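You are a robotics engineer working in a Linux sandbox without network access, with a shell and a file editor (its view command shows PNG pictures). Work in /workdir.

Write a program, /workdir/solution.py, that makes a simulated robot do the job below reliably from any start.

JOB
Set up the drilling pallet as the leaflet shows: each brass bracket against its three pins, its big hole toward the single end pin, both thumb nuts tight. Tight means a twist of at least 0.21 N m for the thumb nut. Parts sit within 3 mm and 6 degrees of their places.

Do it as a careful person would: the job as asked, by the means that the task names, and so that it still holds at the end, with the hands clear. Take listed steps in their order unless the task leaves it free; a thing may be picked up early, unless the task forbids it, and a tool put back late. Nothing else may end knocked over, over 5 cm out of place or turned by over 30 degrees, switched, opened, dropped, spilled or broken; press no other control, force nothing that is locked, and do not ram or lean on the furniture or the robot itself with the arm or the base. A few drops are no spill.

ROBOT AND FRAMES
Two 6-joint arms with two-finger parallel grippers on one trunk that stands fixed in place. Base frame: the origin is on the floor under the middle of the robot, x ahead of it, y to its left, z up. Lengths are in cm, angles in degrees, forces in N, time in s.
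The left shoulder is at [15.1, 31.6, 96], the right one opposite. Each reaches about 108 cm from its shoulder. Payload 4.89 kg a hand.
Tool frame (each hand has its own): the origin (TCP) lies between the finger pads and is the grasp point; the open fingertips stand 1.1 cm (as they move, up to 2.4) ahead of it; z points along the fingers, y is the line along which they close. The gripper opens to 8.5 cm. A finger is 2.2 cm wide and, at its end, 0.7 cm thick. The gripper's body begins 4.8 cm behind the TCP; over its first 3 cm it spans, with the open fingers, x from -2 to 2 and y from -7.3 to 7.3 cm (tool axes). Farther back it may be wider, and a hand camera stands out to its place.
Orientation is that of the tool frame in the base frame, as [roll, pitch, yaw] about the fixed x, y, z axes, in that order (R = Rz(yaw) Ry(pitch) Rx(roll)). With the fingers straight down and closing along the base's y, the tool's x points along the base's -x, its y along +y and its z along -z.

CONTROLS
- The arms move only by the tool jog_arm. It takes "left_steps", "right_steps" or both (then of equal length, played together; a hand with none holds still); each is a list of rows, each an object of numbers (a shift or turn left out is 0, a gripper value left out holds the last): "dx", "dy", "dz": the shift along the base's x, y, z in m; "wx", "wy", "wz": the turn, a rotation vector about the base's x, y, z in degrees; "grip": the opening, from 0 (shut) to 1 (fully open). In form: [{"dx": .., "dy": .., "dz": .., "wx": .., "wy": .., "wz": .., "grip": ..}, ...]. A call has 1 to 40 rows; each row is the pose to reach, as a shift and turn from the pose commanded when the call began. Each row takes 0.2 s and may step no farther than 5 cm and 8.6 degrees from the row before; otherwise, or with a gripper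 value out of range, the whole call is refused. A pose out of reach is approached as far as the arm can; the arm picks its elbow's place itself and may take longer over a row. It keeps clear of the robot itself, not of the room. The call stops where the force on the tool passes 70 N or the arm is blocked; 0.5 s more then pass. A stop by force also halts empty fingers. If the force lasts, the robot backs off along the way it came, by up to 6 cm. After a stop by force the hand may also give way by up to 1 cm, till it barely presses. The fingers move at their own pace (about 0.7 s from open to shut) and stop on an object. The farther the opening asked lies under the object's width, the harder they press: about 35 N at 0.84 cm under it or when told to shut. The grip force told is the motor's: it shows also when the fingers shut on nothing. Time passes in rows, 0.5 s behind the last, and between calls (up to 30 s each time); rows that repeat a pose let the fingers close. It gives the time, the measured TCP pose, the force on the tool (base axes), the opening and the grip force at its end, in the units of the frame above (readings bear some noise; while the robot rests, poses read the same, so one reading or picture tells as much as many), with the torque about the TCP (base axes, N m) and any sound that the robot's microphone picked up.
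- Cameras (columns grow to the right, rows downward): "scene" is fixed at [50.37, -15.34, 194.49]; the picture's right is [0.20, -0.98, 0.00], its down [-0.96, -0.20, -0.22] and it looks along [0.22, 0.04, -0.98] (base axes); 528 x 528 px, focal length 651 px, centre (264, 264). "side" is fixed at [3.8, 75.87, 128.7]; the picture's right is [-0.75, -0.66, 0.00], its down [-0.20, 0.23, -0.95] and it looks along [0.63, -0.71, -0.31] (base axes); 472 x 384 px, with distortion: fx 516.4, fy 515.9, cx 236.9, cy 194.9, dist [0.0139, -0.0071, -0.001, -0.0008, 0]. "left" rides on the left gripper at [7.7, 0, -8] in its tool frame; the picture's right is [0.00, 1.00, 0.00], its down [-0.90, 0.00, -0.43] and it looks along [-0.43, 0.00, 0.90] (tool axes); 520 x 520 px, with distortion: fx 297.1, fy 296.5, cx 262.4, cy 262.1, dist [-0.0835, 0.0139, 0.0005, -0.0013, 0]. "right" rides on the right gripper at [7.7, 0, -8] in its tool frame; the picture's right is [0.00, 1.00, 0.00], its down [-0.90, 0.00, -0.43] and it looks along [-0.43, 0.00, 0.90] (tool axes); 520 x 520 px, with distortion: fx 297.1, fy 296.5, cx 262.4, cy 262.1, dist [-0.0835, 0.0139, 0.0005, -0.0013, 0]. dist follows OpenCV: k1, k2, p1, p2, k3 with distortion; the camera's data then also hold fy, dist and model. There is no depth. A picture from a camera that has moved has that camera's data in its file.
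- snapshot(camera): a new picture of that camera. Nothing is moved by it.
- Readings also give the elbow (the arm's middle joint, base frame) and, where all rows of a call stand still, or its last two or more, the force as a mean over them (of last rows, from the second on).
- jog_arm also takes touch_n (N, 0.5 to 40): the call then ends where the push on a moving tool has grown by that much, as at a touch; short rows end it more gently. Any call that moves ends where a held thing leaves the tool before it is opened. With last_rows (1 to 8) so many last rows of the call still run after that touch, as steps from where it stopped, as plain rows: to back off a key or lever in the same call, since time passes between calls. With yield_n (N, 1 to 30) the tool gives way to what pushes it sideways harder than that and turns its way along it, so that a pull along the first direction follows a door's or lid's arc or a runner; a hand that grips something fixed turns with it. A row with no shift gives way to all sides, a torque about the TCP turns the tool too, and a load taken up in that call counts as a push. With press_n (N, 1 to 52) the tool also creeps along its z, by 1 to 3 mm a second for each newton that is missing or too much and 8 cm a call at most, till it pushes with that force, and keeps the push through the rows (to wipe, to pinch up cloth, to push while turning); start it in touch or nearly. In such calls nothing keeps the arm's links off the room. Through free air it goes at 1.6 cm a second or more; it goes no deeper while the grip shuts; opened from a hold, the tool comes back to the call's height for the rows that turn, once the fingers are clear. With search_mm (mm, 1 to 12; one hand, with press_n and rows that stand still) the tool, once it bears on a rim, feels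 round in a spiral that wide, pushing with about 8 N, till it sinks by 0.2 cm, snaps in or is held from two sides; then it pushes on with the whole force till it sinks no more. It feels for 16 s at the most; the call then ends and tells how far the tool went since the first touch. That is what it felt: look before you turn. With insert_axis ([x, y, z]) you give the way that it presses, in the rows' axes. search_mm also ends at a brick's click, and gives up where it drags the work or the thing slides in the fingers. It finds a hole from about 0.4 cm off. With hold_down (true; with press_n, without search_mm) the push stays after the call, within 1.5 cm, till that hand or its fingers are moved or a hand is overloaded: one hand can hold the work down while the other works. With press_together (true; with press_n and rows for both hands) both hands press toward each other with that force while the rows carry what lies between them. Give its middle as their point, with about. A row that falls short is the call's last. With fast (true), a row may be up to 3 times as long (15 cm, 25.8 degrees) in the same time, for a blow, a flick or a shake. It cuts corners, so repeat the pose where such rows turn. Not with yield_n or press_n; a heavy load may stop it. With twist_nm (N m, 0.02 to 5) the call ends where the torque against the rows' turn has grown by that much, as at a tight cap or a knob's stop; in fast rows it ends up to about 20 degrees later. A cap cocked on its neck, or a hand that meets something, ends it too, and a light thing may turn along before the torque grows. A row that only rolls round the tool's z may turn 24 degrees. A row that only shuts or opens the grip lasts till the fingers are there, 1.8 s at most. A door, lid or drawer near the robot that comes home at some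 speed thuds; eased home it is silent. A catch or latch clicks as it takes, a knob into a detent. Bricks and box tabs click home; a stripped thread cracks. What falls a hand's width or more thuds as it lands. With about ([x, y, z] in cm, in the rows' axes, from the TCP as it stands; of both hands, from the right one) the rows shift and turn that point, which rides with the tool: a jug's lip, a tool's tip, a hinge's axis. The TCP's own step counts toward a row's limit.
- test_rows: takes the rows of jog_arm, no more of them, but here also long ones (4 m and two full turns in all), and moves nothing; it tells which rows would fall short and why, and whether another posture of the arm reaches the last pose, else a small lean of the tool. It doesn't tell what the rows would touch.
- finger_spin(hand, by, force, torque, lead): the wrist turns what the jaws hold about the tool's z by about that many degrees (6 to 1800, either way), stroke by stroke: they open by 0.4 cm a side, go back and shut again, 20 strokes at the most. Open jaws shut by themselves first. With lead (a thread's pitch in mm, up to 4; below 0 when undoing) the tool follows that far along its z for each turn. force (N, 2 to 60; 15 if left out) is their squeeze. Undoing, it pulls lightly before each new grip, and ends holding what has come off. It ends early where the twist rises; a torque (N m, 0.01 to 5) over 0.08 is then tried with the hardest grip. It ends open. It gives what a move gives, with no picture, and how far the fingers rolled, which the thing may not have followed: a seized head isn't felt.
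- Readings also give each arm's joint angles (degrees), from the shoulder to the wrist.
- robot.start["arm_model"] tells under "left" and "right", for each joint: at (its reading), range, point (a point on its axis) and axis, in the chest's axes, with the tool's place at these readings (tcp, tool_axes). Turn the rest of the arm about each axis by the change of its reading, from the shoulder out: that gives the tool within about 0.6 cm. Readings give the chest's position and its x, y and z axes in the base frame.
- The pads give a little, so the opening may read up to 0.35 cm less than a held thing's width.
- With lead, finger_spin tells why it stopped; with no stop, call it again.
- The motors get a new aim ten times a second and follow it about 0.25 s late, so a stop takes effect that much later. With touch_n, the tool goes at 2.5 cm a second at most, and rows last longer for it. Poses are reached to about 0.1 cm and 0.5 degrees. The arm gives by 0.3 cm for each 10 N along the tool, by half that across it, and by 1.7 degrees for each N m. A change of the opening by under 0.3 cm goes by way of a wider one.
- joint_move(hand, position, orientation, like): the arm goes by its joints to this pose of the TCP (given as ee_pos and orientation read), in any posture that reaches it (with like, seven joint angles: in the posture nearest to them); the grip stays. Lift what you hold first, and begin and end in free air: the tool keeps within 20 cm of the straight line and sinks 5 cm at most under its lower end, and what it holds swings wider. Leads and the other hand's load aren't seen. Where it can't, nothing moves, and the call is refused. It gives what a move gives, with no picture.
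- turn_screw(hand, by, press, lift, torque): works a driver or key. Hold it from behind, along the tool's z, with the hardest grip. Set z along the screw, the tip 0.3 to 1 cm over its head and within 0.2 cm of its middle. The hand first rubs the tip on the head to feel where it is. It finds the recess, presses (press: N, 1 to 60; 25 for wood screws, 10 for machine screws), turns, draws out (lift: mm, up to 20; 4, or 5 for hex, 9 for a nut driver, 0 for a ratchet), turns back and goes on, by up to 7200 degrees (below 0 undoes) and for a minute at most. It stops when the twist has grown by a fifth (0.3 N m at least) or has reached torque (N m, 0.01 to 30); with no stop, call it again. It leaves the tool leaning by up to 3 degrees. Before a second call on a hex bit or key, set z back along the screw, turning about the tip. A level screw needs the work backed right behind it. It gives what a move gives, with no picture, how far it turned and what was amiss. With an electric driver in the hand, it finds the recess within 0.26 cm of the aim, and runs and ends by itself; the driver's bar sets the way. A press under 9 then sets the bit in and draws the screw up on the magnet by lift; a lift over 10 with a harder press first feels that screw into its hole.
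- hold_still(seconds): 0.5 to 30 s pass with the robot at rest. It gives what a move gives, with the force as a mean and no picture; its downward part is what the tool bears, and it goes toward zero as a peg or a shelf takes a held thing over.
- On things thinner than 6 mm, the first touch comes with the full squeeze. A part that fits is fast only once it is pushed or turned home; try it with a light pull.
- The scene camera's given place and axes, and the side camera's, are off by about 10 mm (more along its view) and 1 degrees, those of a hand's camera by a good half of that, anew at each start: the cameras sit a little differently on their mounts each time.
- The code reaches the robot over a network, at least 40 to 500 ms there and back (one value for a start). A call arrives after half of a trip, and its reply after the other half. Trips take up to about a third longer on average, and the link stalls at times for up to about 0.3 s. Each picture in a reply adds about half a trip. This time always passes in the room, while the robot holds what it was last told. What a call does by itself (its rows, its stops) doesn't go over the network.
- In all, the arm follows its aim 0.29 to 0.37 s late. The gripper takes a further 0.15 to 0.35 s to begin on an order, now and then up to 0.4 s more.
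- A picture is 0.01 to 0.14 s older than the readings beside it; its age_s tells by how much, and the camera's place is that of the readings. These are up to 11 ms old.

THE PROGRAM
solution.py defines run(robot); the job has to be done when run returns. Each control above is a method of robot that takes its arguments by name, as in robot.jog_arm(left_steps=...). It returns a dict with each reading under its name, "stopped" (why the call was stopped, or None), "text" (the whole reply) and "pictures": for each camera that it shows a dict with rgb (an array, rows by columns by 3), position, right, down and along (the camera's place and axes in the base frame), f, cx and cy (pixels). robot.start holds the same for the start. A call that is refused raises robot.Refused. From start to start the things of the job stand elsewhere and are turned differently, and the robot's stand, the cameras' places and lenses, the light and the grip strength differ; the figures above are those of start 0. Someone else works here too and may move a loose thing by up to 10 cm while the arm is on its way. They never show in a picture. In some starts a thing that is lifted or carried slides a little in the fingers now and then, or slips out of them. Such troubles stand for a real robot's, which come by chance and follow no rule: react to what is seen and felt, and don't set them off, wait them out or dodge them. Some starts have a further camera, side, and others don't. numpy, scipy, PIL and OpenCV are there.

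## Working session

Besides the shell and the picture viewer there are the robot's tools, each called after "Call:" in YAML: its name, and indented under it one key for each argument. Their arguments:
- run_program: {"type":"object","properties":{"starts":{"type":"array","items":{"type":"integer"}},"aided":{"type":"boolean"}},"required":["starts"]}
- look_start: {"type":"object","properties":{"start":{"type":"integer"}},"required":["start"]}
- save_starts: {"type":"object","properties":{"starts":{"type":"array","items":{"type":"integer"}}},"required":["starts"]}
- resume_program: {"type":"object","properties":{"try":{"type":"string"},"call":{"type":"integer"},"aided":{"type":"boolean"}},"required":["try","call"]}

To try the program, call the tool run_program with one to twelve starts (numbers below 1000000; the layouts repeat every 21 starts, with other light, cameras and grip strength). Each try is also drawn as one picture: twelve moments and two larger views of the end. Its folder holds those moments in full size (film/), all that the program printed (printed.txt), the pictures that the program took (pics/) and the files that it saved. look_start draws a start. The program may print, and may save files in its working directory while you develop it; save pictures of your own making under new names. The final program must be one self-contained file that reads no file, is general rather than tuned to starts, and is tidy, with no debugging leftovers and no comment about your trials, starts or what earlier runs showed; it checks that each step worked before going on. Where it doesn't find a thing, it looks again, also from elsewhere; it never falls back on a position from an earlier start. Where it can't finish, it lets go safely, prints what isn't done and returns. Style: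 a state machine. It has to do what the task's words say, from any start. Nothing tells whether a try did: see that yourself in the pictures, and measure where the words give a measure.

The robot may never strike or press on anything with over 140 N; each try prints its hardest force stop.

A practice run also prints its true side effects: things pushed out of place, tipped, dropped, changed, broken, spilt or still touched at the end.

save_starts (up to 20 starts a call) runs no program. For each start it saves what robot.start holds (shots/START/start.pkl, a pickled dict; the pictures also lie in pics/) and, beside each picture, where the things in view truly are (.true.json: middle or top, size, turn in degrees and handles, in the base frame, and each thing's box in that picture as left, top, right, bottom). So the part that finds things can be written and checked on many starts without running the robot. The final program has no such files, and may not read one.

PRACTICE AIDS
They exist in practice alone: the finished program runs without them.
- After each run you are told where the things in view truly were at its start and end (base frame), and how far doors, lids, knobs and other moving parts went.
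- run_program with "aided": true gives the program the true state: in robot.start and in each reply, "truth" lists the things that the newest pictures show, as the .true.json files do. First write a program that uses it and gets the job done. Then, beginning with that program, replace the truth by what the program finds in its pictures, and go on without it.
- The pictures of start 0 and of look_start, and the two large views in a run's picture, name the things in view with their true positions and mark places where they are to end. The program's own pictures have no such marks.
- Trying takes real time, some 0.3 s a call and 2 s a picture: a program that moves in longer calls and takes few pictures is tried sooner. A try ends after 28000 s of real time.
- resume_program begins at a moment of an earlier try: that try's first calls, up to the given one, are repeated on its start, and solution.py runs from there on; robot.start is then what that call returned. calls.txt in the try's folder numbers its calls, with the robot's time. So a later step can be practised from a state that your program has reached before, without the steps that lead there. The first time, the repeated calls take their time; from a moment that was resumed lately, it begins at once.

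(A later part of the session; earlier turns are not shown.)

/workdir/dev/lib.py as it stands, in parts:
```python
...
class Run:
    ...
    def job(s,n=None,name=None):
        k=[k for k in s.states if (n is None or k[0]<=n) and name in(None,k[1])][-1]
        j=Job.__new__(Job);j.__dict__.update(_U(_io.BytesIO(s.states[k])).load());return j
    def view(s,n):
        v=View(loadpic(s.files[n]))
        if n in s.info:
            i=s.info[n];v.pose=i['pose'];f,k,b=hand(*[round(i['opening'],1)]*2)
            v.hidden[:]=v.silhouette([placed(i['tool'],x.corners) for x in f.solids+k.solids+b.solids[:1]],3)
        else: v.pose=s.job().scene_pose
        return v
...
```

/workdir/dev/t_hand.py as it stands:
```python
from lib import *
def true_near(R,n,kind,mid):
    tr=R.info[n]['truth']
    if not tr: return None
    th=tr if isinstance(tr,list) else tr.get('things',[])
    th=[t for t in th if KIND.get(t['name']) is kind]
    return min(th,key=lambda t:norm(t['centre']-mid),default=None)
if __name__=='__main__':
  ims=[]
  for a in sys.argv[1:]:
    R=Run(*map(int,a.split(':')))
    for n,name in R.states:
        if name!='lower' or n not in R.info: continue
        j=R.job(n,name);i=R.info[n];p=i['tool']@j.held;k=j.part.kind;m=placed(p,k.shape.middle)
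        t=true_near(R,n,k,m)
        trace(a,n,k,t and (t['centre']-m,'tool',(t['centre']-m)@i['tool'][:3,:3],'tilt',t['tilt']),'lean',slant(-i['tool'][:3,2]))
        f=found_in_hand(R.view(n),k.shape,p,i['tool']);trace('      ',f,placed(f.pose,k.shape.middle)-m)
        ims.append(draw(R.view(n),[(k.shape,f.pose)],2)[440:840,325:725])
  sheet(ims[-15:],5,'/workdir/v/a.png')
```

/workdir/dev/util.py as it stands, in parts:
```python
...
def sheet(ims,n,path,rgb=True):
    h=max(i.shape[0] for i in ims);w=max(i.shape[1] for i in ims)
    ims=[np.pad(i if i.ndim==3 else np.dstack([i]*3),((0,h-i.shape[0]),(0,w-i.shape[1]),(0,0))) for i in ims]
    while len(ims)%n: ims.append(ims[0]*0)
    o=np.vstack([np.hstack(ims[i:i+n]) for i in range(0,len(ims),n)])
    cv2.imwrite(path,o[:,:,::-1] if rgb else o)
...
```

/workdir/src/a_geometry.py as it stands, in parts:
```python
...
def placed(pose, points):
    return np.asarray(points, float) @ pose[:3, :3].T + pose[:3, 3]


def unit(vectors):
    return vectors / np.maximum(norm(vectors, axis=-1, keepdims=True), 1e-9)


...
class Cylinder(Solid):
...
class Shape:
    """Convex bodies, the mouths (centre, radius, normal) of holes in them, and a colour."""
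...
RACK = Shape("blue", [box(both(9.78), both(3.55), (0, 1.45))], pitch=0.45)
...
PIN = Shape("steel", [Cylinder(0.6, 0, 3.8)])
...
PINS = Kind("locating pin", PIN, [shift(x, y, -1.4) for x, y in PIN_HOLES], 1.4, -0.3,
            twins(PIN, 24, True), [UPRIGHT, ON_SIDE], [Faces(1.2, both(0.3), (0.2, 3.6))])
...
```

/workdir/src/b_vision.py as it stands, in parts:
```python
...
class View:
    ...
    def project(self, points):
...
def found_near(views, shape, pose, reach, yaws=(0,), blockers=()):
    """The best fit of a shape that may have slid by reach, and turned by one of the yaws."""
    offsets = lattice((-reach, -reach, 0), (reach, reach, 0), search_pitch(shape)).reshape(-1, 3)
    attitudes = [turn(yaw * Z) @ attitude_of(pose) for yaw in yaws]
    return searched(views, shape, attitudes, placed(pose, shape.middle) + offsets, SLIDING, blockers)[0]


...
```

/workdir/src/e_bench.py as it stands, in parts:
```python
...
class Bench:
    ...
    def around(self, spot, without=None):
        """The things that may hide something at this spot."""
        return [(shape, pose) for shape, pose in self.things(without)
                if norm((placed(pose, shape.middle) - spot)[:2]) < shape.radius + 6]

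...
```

```bash
cd /workdir && dev/lg 12 0 | grep -e TRUE -e SEARCH -e ' in \[' -e left; grep socket runs/012_start3/log.txt | head -30; dev/lg 12 13 81 91 | grep -v -e socket -e ==; dev/lg 12 13 | grep spot | head -40
```

```text
 27 77s TRUE in hand locating pin [ 0.06  0.18 -0.09] tool [-0.16 -0.01  0.13] tilt 1 yaw -45.00 75.07
 29 80s in [ 0.02 -0.05  1.29]
 30 84s SEARCHED [-0.01 -0.1   0.04]
 33 87s left <(87.23,-23.51,74.88 y75.0 t0.0) e0.76 h0.00 c1.00 v0.66 S0.76> 0.16
 39 103s TRUE in hand locating pin [ 0.11  0.27 -0.13] tool [-0.23 -0.04  0.22] tilt 0 yaw -45.00 75.13
 41 106s in [ 0.03 -0.    1.42]
 42 111s SEARCHED [-0.07 -0.26  0.02]
 45 115s left <(91.60,-23.53,74.88 y75.0 t0.0) e0.69 h0.00 c1.00 v0.66 S0.69> 0.19
 45 115s CARRY locating pin left 3.23 True 1.20 (93.80,12.74,74.48 y3.9 t0.0) (85.56,-21.54,74.88 y-45.0 t0.0) tool (93.04,12.89,79.01 y168.9 t155.0) (85.01,-20.99,79.41 y135.0 t155.0)
 56 144s calibrated left [8 5 6 7 5] 0.10 (89.49,-11.52,76.21 y89.9 t0.0)
 62 160s TRUE in hand locating pin [ 0.1  -0.08 -0.15] tool [-0.06  0.02  0.19] tilt 0 yaw -120.00 -45.07
 66 166s in [-0.04  0.    1.28]
 67 170s SEARCHED [-0.07  0.06  0.02]
 70 173s left <(85.47,-21.45,74.88 y-45.0 t0.0) e0.81 h0.00 c1.00 v0.66 S0.81> 0.13
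 70 173s CARRY locating pin left 3.15 True 1.20 (97.86,13.16,74.48 y3.9 t0.0) (93.40,-1.54,74.88 y-60.0 t0.0) tool (97.86,13.15,79.01 y168.9 t160.0) (93.40,-1.54,79.41 y120.0 t160.0)
 81 194s CARRY locating pin left 3.15 True 1.20 (93.96,12.88,74.48 y3.7 t0.0) (93.40,-1.54,74.88 y-60.0 t0.0) tool (93.97,12.87,79.01 y168.7 t160.0) (93.40,-1.54,79.41 y120.0 t160.0)
 92 216s CARRY locating pin left 3.15 True 1.20 (93.87,12.86,74.48 y3.7 t0.0) (93.40,-1.54,74.88 y-60.0 t0.0) tool (93.87,12.86,79.01 y168.7 t160.0) (93.40,-1.54,79.41 y120.0 t160.0)
103 238s CARRY locating pin left 3.15 True 1.20 (93.83,12.92,74.48 y3.7 t0.0) (93.40,-1.54,74.88 y-60.0 t0.0) tool (93.84,12.92,79.01 y168.7 t160.0) (93.40,-1.54,79.41 y120.0 t160.0)
114 261s CARRY locating pin left 3.15 True 1.20 (93.87,12.91,74.48 y3.7 t0.0) (93.40,-1.54,74.88 y-60.0 t0.0) tool (93.87,12.91,79.01 y168.7 t160.0) (93.40,-1.54,79.41 y120.0 t160.0)
125 283s CARRY locating pin left 3.15 True 1.20 (97.97,13.22,74.48 y3.7 t0.0) (93.40,-1.54,74.88 y-60.0 t0.0) tool (97.97,13.22,79.01 y168.7 t160.0) (93.40,-1.54,79.41 y120.0 t160.0)
136 305s CARRY locating pin left 3.15 True 1.20 (93.85,12.90,74.48 y3.6 t0.0) (93.40,-1.54,74.88 y-60.0 t0.0) tool (93.85,12.90,79.01 y168.6 t160.0) (93.40,-1.54,79.41 y120.0 t160.0)
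147 328s CARRY locating pin left 3.15 True 1.20 (97.95,13.21,74.48 y3.7 t0.0) (93.40,-1.54,74.88 y-60.0 t0.0) tool (97.95,13.21,79.01 y168.7 t160.0) (93.40,-1.54,79.41 y120.0 t160.0)
158 348s CARRY locating pin left 3.15 True 1.20 (93.85,12.93,74.48 y3.7 t0.0) (93.40,-1.54,74.88 y-60.0 t0.0) tool (93.85,12.93,79.01 y168.7 t160.0) (93.40,-1.54,79.41 y120.0 t160.0)
169 370s CARRY locating pin left 3.15 True 1.20 (98.01,13.19,74.48 y3.6 t0.0) (93.40,-1.54,74.88 y-60.0 t0.0) tool (98.01,13.19,79.01 y168.6 t160.0) (93.40,-1.54,79.41 y120.0 t160.0)
 15 34s socket locating pin <(75.36,9.08,74.44 y12.3 t0.0) e0.36 h0.00 c0.70 v0.72 S0.33>
 15 34s socket locating pin <(74.50,13.03,74.44 y12.3 t0.0) e0.52 h0.00 c0.68 v0.72 S0.47>
 15 34s socket locating pin <(79.10,9.88,74.44 y12.3 t0.0) e0.58 h0.00 c0.90 v0.72 S0.58>
 15 34s socket locating pin <(78.18,13.77,74.44 y12.3 t0.0) e0.32 h0.00 c0.88 v0.72 S0.32>
 15 34s socket locating pin <(82.79,10.61,74.44 y12.3 t0.0) e0.81 h0.00 c0.90 v0.73 S0.81>
 15 34s socket locating pin <(81.88,14.61,74.44 y12.3 t0.0) e0.48 h0.00 c0.90 v0.72 S0.48>
 15 34s socket locating pin <(86.76,11.55,74.44 y12.3 t0.0) e0.99 h0.00 c0.48 v0.73 S0.76>
 15 34s socket locating pin <(86.02,15.48,74.44 y12.3 t0.0) e0.45 h0.00 c0.29 v0.72 S0.28>
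 15 34s socket washer <(91.05,12.54,76.64 y12.3 t0.0) e0.90 h0.68 c0.77 v1.00 S0.88>
 15 34s socket washer <(90.22,16.45,76.64 y12.3 t0.0) e0.74 h0.59 c0.78 v1.00 S0.73>
 56 154s socket locating pin <(75.43,9.14,74.44 y12.5 t0.0) e0.62 h0.00 c0.87 v0.72 S0.62>
 56 154s socket locating pin <(74.55,12.91,74.44 y12.5 t0.0) e0.50 h0.00 c0.92 v0.73 S0.50>
 56 154s socket locating pin <(79.16,9.96,74.44 y12.5 t0.0) e0.71 h0.00 c0.44 v0.73 S0.52>
 56 154s socket locating pin <(78.25,13.73,74.44 y12.5 t0.0) e0.87 h0.00 c0.97 v0.74 S0.87>
 56 154s socket locating pin <(82.81,10.79,74.44 y12.5 t0.0) e0.72 h0.00 c0.40 v0.73 S0.50>
 56 154s socket locating pin <(82.04,14.52,74.44 y12.5 t0.0) e0.68 h0.00 c0.97 v0.72 S0.68>
 56 154s socket locating pin <(86.83,11.67,74.44 y12.5 t0.0) e0.49 h0.00 c0.24 v0.73 S0.28>
 56 154s socket locating pin <(85.97,15.51,74.44 y12.5 t0.0) e0.52 h0.00 c0.26 v0.72 S0.31>
 56 154s socket washer <(91.16,12.60,76.64 y12.5 t0.0) e0.89 h0.62 c0.69 v1.00 S0.81>
 56 154s socket washer <(90.30,16.47,76.64 y12.5 t0.0) e0.84 h0.53 c0.68 v1.00 S0.76>
 80 207s socket locating pin <(75.42,9.16,74.44 y12.3 t0.0) e0.42 h0.00 c0.17 v0.72 S0.22>
 80 207s socket locating pin <(74.56,12.97,74.44 y12.3 t0.0) e0.41 h0.00 c0.93 v0.73 S0.41>
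 80 207s socket locating pin <(79.17,10.02,74.44 y12.3 t0.0) e0.74 h0.00 c0.46 v0.73 S0.55>
 80 207s socket locating pin <(78.22,13.78,74.44 y12.3 t0.0) e0.86 h0.00 c0.96 v0.74 S0.86>
 80 207s socket locating pin <(82.81,10.83,74.44 y12.3 t0.0) e0.74 h0.00 c0.41 v0.73 S0.52>
 80 207s socket locating pin <(82.07,14.57,74.44 y12.3 t0.0) e0.79 h0.00 c0.98 v0.73 S0.79>
 80 207s socket locating pin <(86.84,11.70,74.44 y12.3 t0.0) e0.43 h0.00 c0.22 v0.73 S0.24>
 80 207s socket locating pin <(86.00,15.54,74.44 y12.3 t0.0) e0.50 h0.00 c0.24 v0.72 S0.29>
 80 207s socket washer <(91.16,12.61,76.64 y12.3 t0.0) e0.88 h0.62 c0.68 v1.00 S0.81>
 80 207s socket washer <(90.30,16.49,76.64 y12.3 t0.0) e0.83 h0.55 c0.69 v1.00 S0.76>
 81 288s   .snap right
 81 288s aim <(78.50,13.57,74.42 y30.0 t0.0) e0.59 h0.00 c0.56 v0.69 S0.48> 0.17
 82 293s   .jog_ r 12 {'touch_n': 6} [78.39 13.43 78.70] F [-0.80 -0.10 0.20] T [0.00 -0.02 -0.02] o 1.96  
 83 295s   .jog_ r 1  [78.37 13.44 78.72] F [-1.00 0.00 -0.90] T [-0.01 0.00 0.01] o 1.19  
 84 298s   .jog_ r 21  [84.20 -12.36 88.37] F [-0.60 1.10 0.50] T [-0.06 0.02 0.01] o 0.00 ST 15 : the held thing left the tool; the commanded pose is now the measured one 
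 84 298s !! TROUBLE the right arm was stopped on its way
 85 298s   .snap right
 86 301s   .jog_ r 1  [84.18 -12.14 88.31] F [-0.70 -0.60 -0.80] T [0.00 -0.02 -0.01] o 0.62  
 87 303s   .jog_ r 4  [84.27 -12.17 93.29] F [-0.50 -0.30 0.60] T [0.00 -0.03 0.04] o 0.62  
 88 305s   .jog_ r 1  [84.27 -12.16 93.29] F [0.10 -0.70 0.00] T [-0.01 0.02 0.02] o 8.50  
 89 305s   .snap right
 90 310s   .jog_ r 14  [41.67 -45.93 100.00] F [0.10 -0.40 -0.10] T [0.04 0.00 0.01] o 8.50  
 91 310s   .snap scene
 91 310s CARRY locating pin right 0.78 True 1.20 (74.73,13.45,74.42 y-0.1 t0.0) (86.74,-23.33,74.82 y-74.9 t0.0) tool (74.84,13.51,78.72 y-150.1 t180.0) (86.77,-23.45,79.12 y105.1 t180.0)
 15 41s spot [ 71.64 -16.93  75.02] 1 bracket <(71.59,-17.00,74.02 y-178.9 t0.0) e0.74 h0.00 c0.91 v1.00 S0.74>
 17 51s spot [ 71.64 -16.93  75.02] 2 bracket <(71.61,-16.99,74.02 y1.4 t0.0) e0.70 h0.91 c0.93 v1.00 S0.70>
 17 51s spot [ 72.87 -21.15  75.02] 3 bracket <(72.87,-21.23,74.02 y-0.3 t0.0) e0.70 h0.76 c0.89 v1.00 S0.70>
 17 51s spot [67.32  2.32 75.02] 2 rest block <(67.31,2.25,74.02 y150.8 t0.0) e0.77 h0.47 c0.79 v1.00 S0.77>
 17 51s spot [ 83.16 -33.54  75.02] 1 strap clamp <(83.33,-33.64,74.02 y16.9 t0.0) e0.93 h0.89 c0.94 v1.00 S0.93>
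 17 51s spot [ 72.24 -30.58  75.02] 1 strap clamp <(72.26,-30.68,74.02 y-162.5 t0.0) e0.90 h0.87 c0.94 v1.00 S0.90>
 17 51s spot [ 63.88 -22.86  75.02] 2 rest block <(63.87,-22.83,74.02 y38.3 t0.0) e0.59 h0.53 c0.83 v1.00 S0.59>
 17 51s spot [ 97.75 -33.21  75.02] 0 None <(0.00,0.00,0.00 y0.0 t0.0) e0.00 h0.00 c0.00 v0.00 S0.00>
 19 66s spot [ 97.75 -33.21  75.02] 1 thumb nut <(97.39,-32.95,74.02 y0.0 t0.0) e0.86 h0.90 c0.78 v1.00 S0.84>
 19 66s spot [69.21 12.88 75.02] 1 heel post <(68.58,12.68,74.02 y0.0 t0.0) e0.56 h0.00 c0.86 v0.52 S0.56>
 19 66s spot [ 97.72 -41.06  75.02] 1 thumb nut <(97.29,-40.72,74.02 y-0.0 t0.0) e0.75 h0.59 c0.90 v1.00 S0.75>
 19 66s spot [70.69 22.57 75.02] 0 None <(0.00,0.00,0.00 y0.0 t0.0) e0.00 h0.00 c0.00 v0.00 S0.00>
 21 73s spot [70.69 22.57 75.02] 1 washer <(72.70,21.09,74.02 y-0.0 t0.0) e0.78 h0.71 c0.93 v1.00 S0.78>
 21 73s spot [88.1  34.45 75.02] 2 locating pin <(88.15,34.26,74.02 y0.0 t0.0) e0.25 h0.00 c0.70 v1.00 S0.23>
 34 117s spot [88.1  34.45 75.02] 3 locating pin <(86.12,34.28,74.02 y-0.0 t0.0) e0.23 h0.00 c0.37 v1.00 S0.16>
 36 124s spot [88.1  34.45 75.02] 3 locating pin <(88.93,35.35,74.62 y87.1 t90.0) e0.29 h0.00 c0.64 v1.00 S0.25>
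 38 133s spot [88.1  34.45 75.02] 3 locating pin <(88.94,35.13,74.62 y90.8 t90.0) e0.22 h0.00 c0.74 v1.00 S0.21>
 38 133s spot [94.25 33.78 75.02] 3 locating pin <(95.35,34.45,74.02 y-0.0 t0.0) e0.29 h0.00 c0.66 v1.00 S0.25>
 40 146s spot [94.25 33.78 75.02] 3 locating pin <(95.39,33.65,74.02 y-0.0 t0.0) e0.34 h0.00 c0.64 v1.00 S0.30>
 42 153s spot [94.25 33.78 75.02] 3 locating pin <(92.20,34.97,74.62 y75.0 t90.0) e0.33 h0.00 c0.65 v1.00 S0.29>
 44 163s spot [94.25 33.78 75.02] 3 locating pin <(92.20,34.96,74.62 y75.4 t90.0) e0.30 h0.00 c0.70 v1.00 S0.27>
 44 163s spot [74.41 34.31 75.02] 2 strap clamp <(70.30,34.60,74.02 y10.3 t0.0) e0.39 h0.09 c0.66 v1.00 S0.35>
 46 175s spot [74.41 34.31 75.02] 3 strap clamp <(70.37,34.62,74.02 y10.3 t0.0) e0.33 h0.06 c0.60 v1.00 S0.28>
 48 186s spot [74.41 34.31 75.02] 3 strap clamp <(70.50,33.81,75.22 y10.1 t180.0) e0.41 h0.12 c0.79 v1.00 S0.40>
 50 203s spot [74.41 34.31 75.02] 3 strap clamp <(69.03,34.17,75.12 y9.8 t90.0) e0.36 h0.16 c0.93 v1.00 S0.36>
 79 281s spot [70.71 22.5  75.02] 1 heel post <(70.29,22.05,74.02 y0.0 t0.0) e0.75 h0.00 c0.79 v1.00 S0.74>
```

```bash
cd /workdir/dev && pkill -f 'free -m' ; cat > t.py <<'EOF'
from lib import *
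ims=[]
for r,s in ((12,3),(12,13),(10,7)):
    R=Run(r,s)
    ks=[k for k in R.states if k[1]=='read_rack'][:3]
    for n,_ in ks:
        m=min(x for x in R.info if x>n)
        j=R.job(m,'identify');v=R.view(m)
        c=v.project(placed(j.bench.rack,RACK.middle)).astype(int)
        im=cv2.resize(v.rgb.astype(np.uint8),None,fx=2,fy=2,interpolation=cv2.INTER_CUBIC)
        ims.append(im[max(0,2*c[1]-250):2*c[1]+250,max(0,2*c[0]-250):2*c[0]+250])
sheet(ims,4,'/workdir/v/a.png')
EOF
python3 t.py
```

```text
(no output)
```

View /workdir/v/a.png

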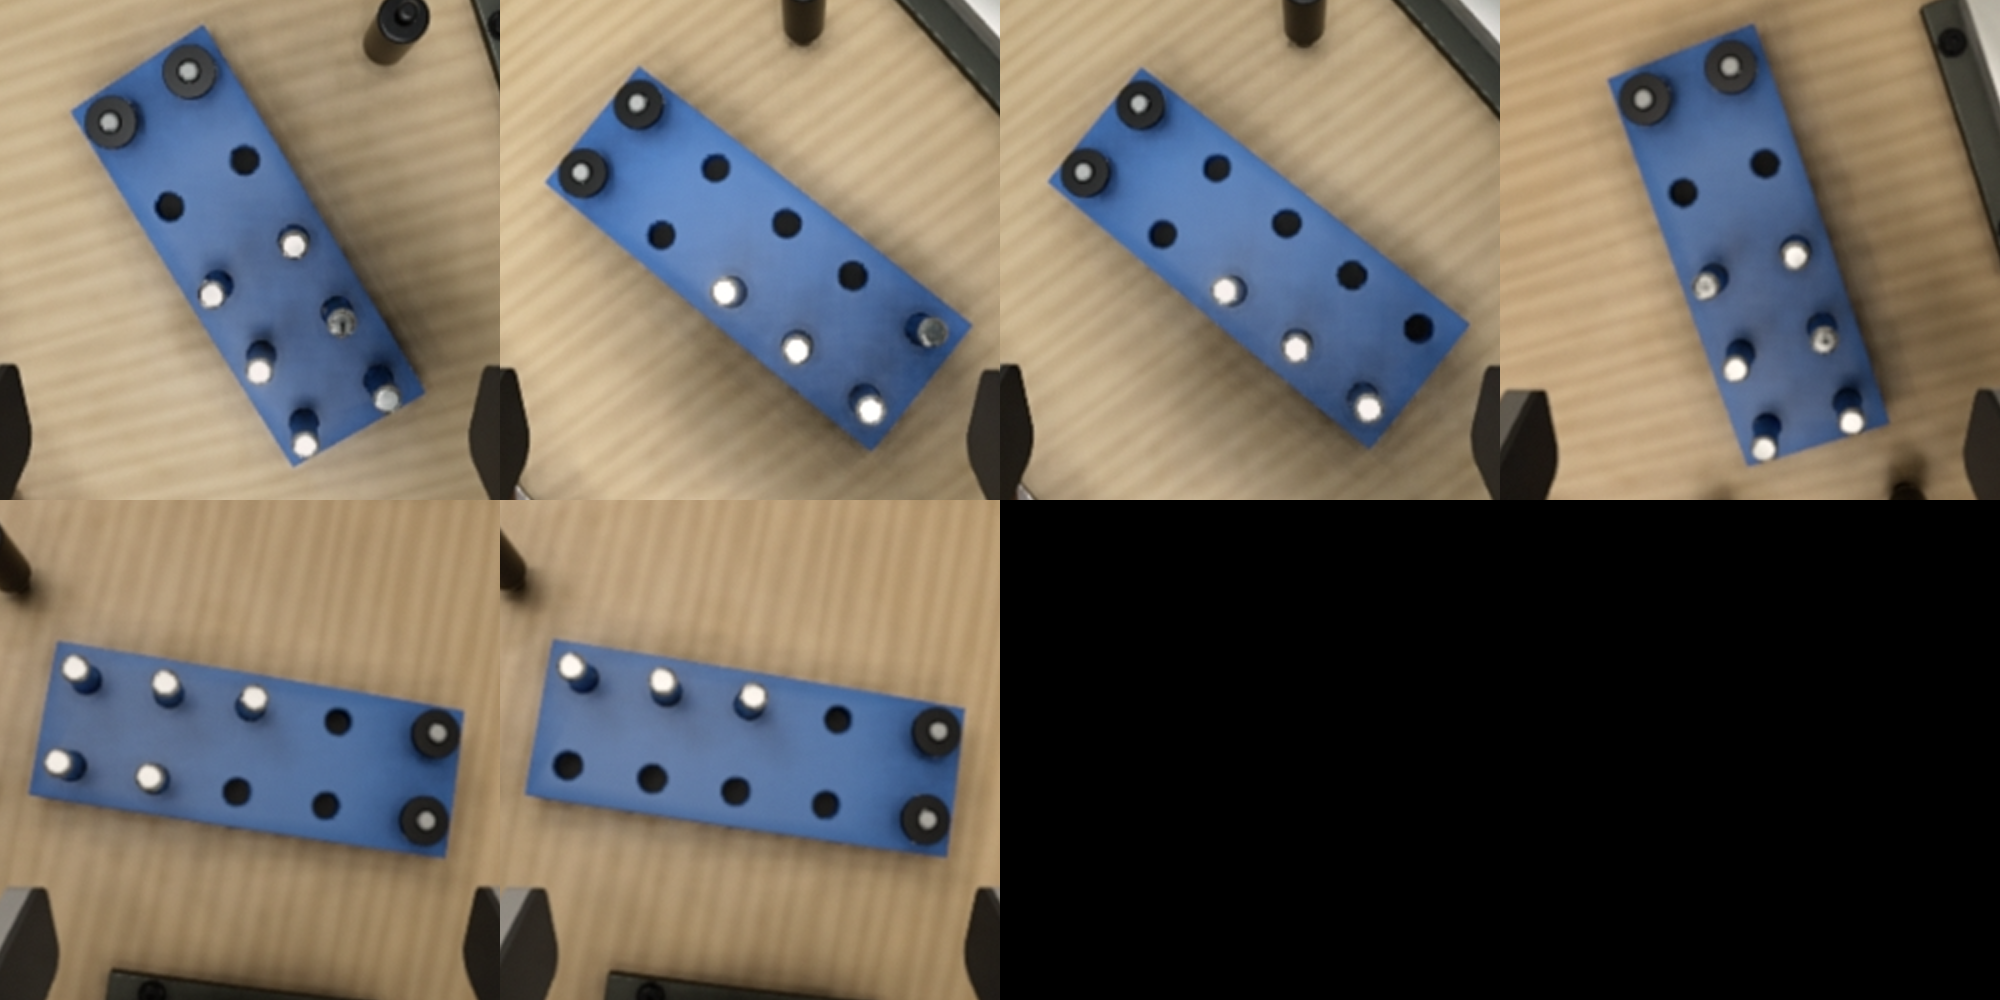

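```bash
cd /workdir/dev && cat > t_pin.py <<'EOF'
from lib import *
from t_hand import true_near
cv2.setNumThreads(1)
data=[]
for r,s in ((11,0),(11,3),(12,0),(12,3),(12,13)):
    try: R=Run(r,s)
    except Exception as e: print(r,s,e);continue
    for n,name in R.states:
        if n not in R.info or name not in('take','choose'): continue
        j=R.job(n,name)
        if j.carry is None or not j.carry.arm: continue
        p=j.carry.start if name=='take' else j.carry.end
        if norm(R.info[n]['tool'][:3,3]-p[:3,3])>12: continue
        t=true_near(R,n,PINS,placed(p,PIN.middle))
        if name=='choose': j.seat.filled=False
        data.append((name,R.view(n),p,t['centre'],j.bench.around(p[:3,3],without=j.part)))
print(len(data))
for nm,sh in dict(plain=PIN,**{f'{r}_{h}':Shape('steel',[Cylinder(0.6,h,3.8-h),Cylinder(r,0,3.8)]) for r in(0.44,0.48,0.52) for h in(0.12,0.2,0.3)}).items():
    E=[]
    for name,v,p,c,bl in data:
        f=found_near([v],sh,p,0.4,blockers=bl);d=placed(f.pose,sh.middle)-c;u=unit((v.eye-c)*(1,1,0))
        E.append((name=='take',d@u,np.cross(u,d)[2],f.edges))
    E=np.array(E)
    print(nm,*[f"{E[E[:,0]==k,1:].mean(0)} sd {E[E[:,0]==k,1:].std(0)}" for k in(1,0)])
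EOF
python3 t_pin.py
```

```text
12 0 [Errno 2] No such file or directory: '/workdir/runs/012_start0/dump.pkl'
17
plain [ 0.119 -0.031  0.667] sd [0.041 0.038 0.098] [ 0.137 -0.016  0.677] sd [0.046 0.024 0.036]
0.44_0.12 [ 0.029 -0.029  0.654] sd [0.052 0.036 0.1  ] [ 0.038 -0.014  0.654] sd [0.052 0.025 0.043]
0.44_0.2 [-0.024 -0.025  0.69 ] sd [0.044 0.03  0.088] [-0.017 -0.012  0.685] sd [0.046 0.024 0.037]
0.44_0.3 [-0.059 -0.023  0.688] sd [0.042 0.031 0.095] [-0.059 -0.009  0.684] sd [0.041 0.023 0.04 ]
0.48_0.12 [ 0.027 -0.025  0.691] sd [0.042 0.028 0.09 ] [ 0.036 -0.015  0.68 ] sd [0.047 0.023 0.037]
0.48_0.2 [-0.004 -0.018  0.717] sd [0.044 0.027 0.081] [ 0.004 -0.01   0.688] sd [0.047 0.021 0.033]
0.48_0.3 [-0.023 -0.018  0.685] sd [0.044 0.027 0.11 ] [-0.022 -0.01   0.666] sd [0.046 0.022 0.043]
0.52_0.12 [ 0.042 -0.018  0.708] sd [0.04  0.027 0.089] [ 0.047 -0.011  0.692] sd [0.04  0.022 0.035]
0.52_0.2 [ 0.025 -0.014  0.708] sd [0.041 0.025 0.103] [ 0.026 -0.011  0.67 ] sd [0.039 0.022 0.044]
0.52_0.3 [ 0.02  -0.016  0.67 ] sd [0.046 0.025 0.094] [ 0.022 -0.011  0.645] sd [0.039 0.021 0.049]
```

Call:
run_program:
  starts: [0,3,13,1]
  aided: true

```text
start 0: the program ran to its end; ended at 556 s after 235 calls; force stops 0; side effects: strap is still touched; picture: runs/013_start0/film.png
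truly, at the start (base frame, cm): locating pin middle [86.1, 16.4, 76.3], turned -86.0 degrees; locating pin middle [89.9, 16.6, 76.3], turned -86.0 degrees; locating pin middle [93.7, 16.9, 76.3], turned -86.0 degrees; heel post middle [75.6, 0.6, 77.1], turned 161.0 degrees; rest block middle [67.7, -21.1, 74.6], turned -47.0 degrees; brass bracket middle [76.9, -15.3, 75.8], turned -94.0 degrees; strap clamp middle [100.0, -22.5, 74.6], turned -99.0 degrees; thick washer middle [102.1, 17.5, 76.8], turned -86.0 degrees; locating pin middle [86.3, 12.4, 76.3], turned -86.0 degrees; locating pin middle [90.1, 12.6, 76.3], turned -86.0 degrees; locating pin middle [93.9, 12.9, 76.3], turned -86.0 degrees; heel post middle [70.8, 10.1, 77.1], turned -160.0 degrees; rest block middle [73.7, -39.2, 74.6], turned 144.0 degrees; brass bracket middle [76.8, -27.0, 75.8], turned -63.0 degrees; strap clamp middle [76.6, -7.9, 74.6], turned -144.0 degrees; thick washer middle [102.4, 13.5, 76.8], turned -86.0 degrees
truly, at the end (base frame, cm): locating pin middle [85.6, -21.5, 76.7], turned -148.0 degrees; locating pin middle [93.5, -1.5, 76.7], turned -134.0 degrees; locating pin middle [91.7, 0.3, 76.7], turned -120.0 degrees; heel post middle [89.5, -15.3, 78.1], turned -139.0 degrees; rest block middle [89.6, -21.3, 78.0], turned -92.0 degrees; brass bracket middle [89.3, -36.6, 75.0], turned 15.0 degrees; strap clamp middle [74.6, 2.4, 74.6], turned -150.0 degrees; thick washer middle [102.1, 17.5, 76.8], turned -86.0 degrees; locating pin middle [88.5, -18.8, 76.8], turned -128.0 degrees; locating pin middle [91.7, -23.3, 76.7], turned -54.0 degrees; locating pin middle [87.3, -23.3, 76.7], turned -71.0 degrees; heel post middle [89.5, -7.8, 78.1], turned -116.0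 degrees; rest block middle [89.5, -21.5, 76.8], turned 90.0 degrees; brass bracket middle [89.6, -21.4, 80.4], turned 90.0 degrees; strap clamp middle [89.5, -18.3, 82.1], turned 88.0 degrees; thick washer middle [102.4, 13.5, 76.8], turned -86.0 degrees
the right arm was stopped on its way
the right arm was stopped on its way
the rest block does not go in
the rest block does not go in
the bracket does not go in
the bracket does not go in
the strap clamp does not go in
calls 235 time 555.7 cpu 52 MB 546

start 3: the program ran to its end; ended at 1107 s after 342 calls; force stops 0; side effects: none; picture: runs/013_start3/film.png
truly, at the start (base frame, cm): locating pin middle [74.6, 13.1, 76.3], turned -78.0 degrees; locating pin middle [78.3, 13.9, 76.3], turned -78.0 degrees; locating pin middle [82.0, 14.7, 76.3], turned -78.0 degrees; heel post middle [89.8, 4.1, 77.1], turned 170.0 degrees; rest block middle [88.3, -38.3, 74.6], turned 141.0 degrees; brass bracket middle [68.9, -13.8, 75.8], turned -86.0 degrees; strap clamp middle [96.6, -32.9, 74.6], turned 101.0 degrees; thick washer middle [90.3, 16.5, 76.8], turned -78.0 degrees; locating pin middle [75.5, 9.2, 76.3], turned -78.0 degrees; locating pin middle [79.2, 10.0, 76.3], turned -78.0 degrees; locating pin middle [82.9, 10.8, 76.3], turned -78.0 degrees; heel post middle [99.0, -15.8, 77.1], turned 100.0 degrees; rest block middle [96.5, -4.4, 74.6], turned 26.0 degrees; brass bracket middle [67.4, -30.6, 75.8], turned -20.0 degrees; strap clamp middle [98.1, -24.9, 74.6], turned 12.0 degrees; thick washer middle [91.2, 12.6, 76.8], turned -78.0 degrees
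truly, at the end (base frame, cm): locating pin middle [88.5, -6.5, 76.7], turned -104.0 degrees; locating pin middle [86.7, -4.6, 76.7], turned -180.0 degrees; locating pin middle [82.3, -4.6, 76.7], turned -135.0 degrees; heel post middle [84.5, -12.7, 78.0], turned -147.0 degrees; rest block middle [84.5, -26.5, 76.8], turned 90.0 degrees; brass bracket middle [84.6, -6.4, 79.2], turned -90.0 degrees; strap clamp middle [84.5, -23.3, 81.0], turned 90.0 degrees; thick washer middle [84.5, -9.7, 81.8], turned -98.0 degrees; locating pin middle [86.7, -28.4, 76.7], turned 180.0 degrees; locating pin middle [82.3, -28.4, 76.7], turned -31.0 degrees; locating pin middle [80.5, -26.5, 76.7], turned -119.0 degrees; heel post middle [84.5, -20.3, 78.0], turned 25.0 degrees; rest block middle [84.5, -6.5, 76.8], turned 90.0 degrees; brass bracket middle [84.4, -26.6, 79.2], turned 90.0 degrees; strap clamp middle [84.5, -9.8, 81.0], turned -90.0 degrees; thick washer middle [84.4, -23.3, 81.8], turned -111.0 degrees
the right arm was stopped on its way
the right arm was stopped on its way
calls 342 time 1106.6 cpu 62 MB 530

start 13: the program ran to its end; ended at 809 s after 290 calls; force stops 0; side effects: none; picture: runs/013_start13/film.png
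truly, at the start (base frame, cm): locating pin middle [74.8, 17.6, 76.3], turned -90.0 degrees; locating pin middle [78.6, 17.6, 76.3], turned -90.0 degrees; locating pin middle [82.4, 17.6, 76.3], turned -90.0 degrees; heel post middle [70.3, 22.1, 77.1], turned -61.0 degrees; rest block middle [67.3, 2.3, 74.6], turned -119.0 degrees; brass bracket middle [71.6, -17.0, 75.8], turned -89.0 degrees; strap clamp middle [83.3, -33.6, 74.6], turned -163.0 degrees; thick washer middle [90.9, 17.6, 76.8], turned -90.0 degrees; locating pin middle [74.8, 13.6, 76.3], turned -90.0 degrees; locating pin middle [78.6, 13.6, 76.3], turned -90.0 degrees; locating pin middle [82.4, 13.6, 76.3], turned -90.0 degrees; heel post middle [68.8, 12.5, 77.1], turned 122.0 degrees; rest block middle [63.9, -22.9, 74.6], turned 126.0 degrees; brass bracket middle [72.8, -21.2, 75.8], turned -91.0 degrees; strap clamp middle [72.2, -30.7, 74.6], turned 17.0 degrees; thick washer middle [90.9, 13.6, 76.8], turned -90.0 degrees
truly, at the end (base frame, cm): locating pin middle [79.4, -18.9, 76.8], turned 141.0 degrees; locating pin middle [80.5, -21.5, 80.5], turned -140.0 degrees; locating pin middle [80.6, -21.5, 76.7], turned -143.0 degrees; heel post middle [70.3, 22.1, 77.1], turned -61.0 degrees; rest block middle [67.3, 2.3, 74.6], turned -119.0 degrees; brass bracket middle [71.6, -17.0, 75.8], turned -89.0 degrees; strap clamp middle [83.3, -33.6, 74.6], turned -163.0 degrees; thick washer middle [90.3, 10.2, 76.8], turned -96.0 degrees; locating pin middle [82.3, -23.3, 76.7], turned -44.0 degrees; locating pin middle [86.7, -23.3, 76.7], turned 165.0 degrees; locating pin middle [81.2, -24.3, 76.8], turned -176.0 degrees; heel post middle [68.8, 12.5, 77.1], turned 122.0 degrees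; rest block middle [63.9, -22.9, 74.6], turned 126.0 degrees; brass bracket middle [72.8, -21.2, 75.8], turned -91.0 degrees; strap clamp middle [72.2, -30.7, 74.6], turned 17.0 degrees; thick washer middle [89.9, 6.3, 76.8], turned -96.0 degrees
the right arm was stopped on its way
the locating pin does not go in
the locating pin does not go in
the locating pin does not go in
the locating pin does not go in
the locating pin does not go in
the fingers met something beside the rest block
calls 290 time 808.7 cpu 83 MB 586

start 1: the program ran to its end; ended at 1139 s after 386 calls; force stops 0; side effects: none; picture: runs/013_start1/film.png
truly, at the start (base frame, cm): locating pin middle [71.3, 5.3, 76.3], turned -72.0 degrees; locating pin middle [74.9, 6.5, 76.3], turned -72.0 degrees; locating pin middle [78.5, 7.7, 76.3], turned -72.0 degrees; heel post middle [94.4, -0.4, 77.1], turned 167.0 degrees; rest block middle [89.0, 16.4, 74.6], turned 88.0 degrees; brass bracket middle [65.2, -17.2, 75.8], turned -104.0 degrees; strap clamp middle [70.3, -35.6, 74.6], turned 54.0 degrees; thick washer middle [86.6, 10.3, 76.8], turned -72.0 degrees; locating pin middle [72.5, 1.5, 76.3], turned -72.0 degrees; locating pin middle [76.1, 2.7, 76.3], turned -72.0 degrees; locating pin middle [79.8, 3.9, 76.3], turned -72.0 degrees; heel post middle [99.2, -15.3, 77.1], turned 43.0 degrees; rest block middle [66.9, -44.3, 74.6], turned -10.0 degrees; brass bracket middle [78.5, -36.1, 75.8], turned -99.0 degrees; strap clamp middle [87.7, -46.5, 74.6], turned 57.0 degrees; thick washer middle [87.8, 6.5, 76.8], turned -72.0 degrees
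truly, at the end (base frame, cm): locating pin middle [88.5, -6.5, 76.7], turned -105.0 degrees; locating pin middle [86.7, -4.7, 76.7], turned 0.0 degrees; locating pin middle [82.3, -4.7, 76.7], turned -134.0 degrees; heel post middle [84.5, -12.7, 78.0], turned -163.0 degrees; rest block middle [84.5, -6.5, 76.8], turned 90.0 degrees; brass bracket middle [84.4, -26.6, 79.2], turned 90.0 degrees; strap clamp middle [84.4, -9.8, 81.0], turned -90.0 degrees; thick washer middle [84.5, -9.8, 81.8], turned -97.0 degrees; locating pin middle [86.7, -28.4, 76.7], turned -167.0 degrees; locating pin middle [82.3, -28.4, 76.7], turned 0.0 degrees; locating pin middle [80.5, -26.5, 76.7], turned -105.0 degrees; heel post middle [84.5, -20.3, 78.0], turned -29.0 degrees; rest block middle [84.5, -26.5, 76.8], turned 90.0 degrees; brass bracket middle [84.6, -6.4, 79.2], turned -90.0 degrees; strap clamp middle [84.6, -23.2, 81.0], turned 91.0 degrees; thick washer middle [84.5, -23.3, 81.8], turned -112.0 degrees
the fingers met something beside the locating pin
the fingers met something beside the locating pin
the fingers met something beside the rest block
the fingers met something beside the rest block
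the fingers missed the thumb nut
calls 386 time 1139.0 cpu 70 MB 511
```

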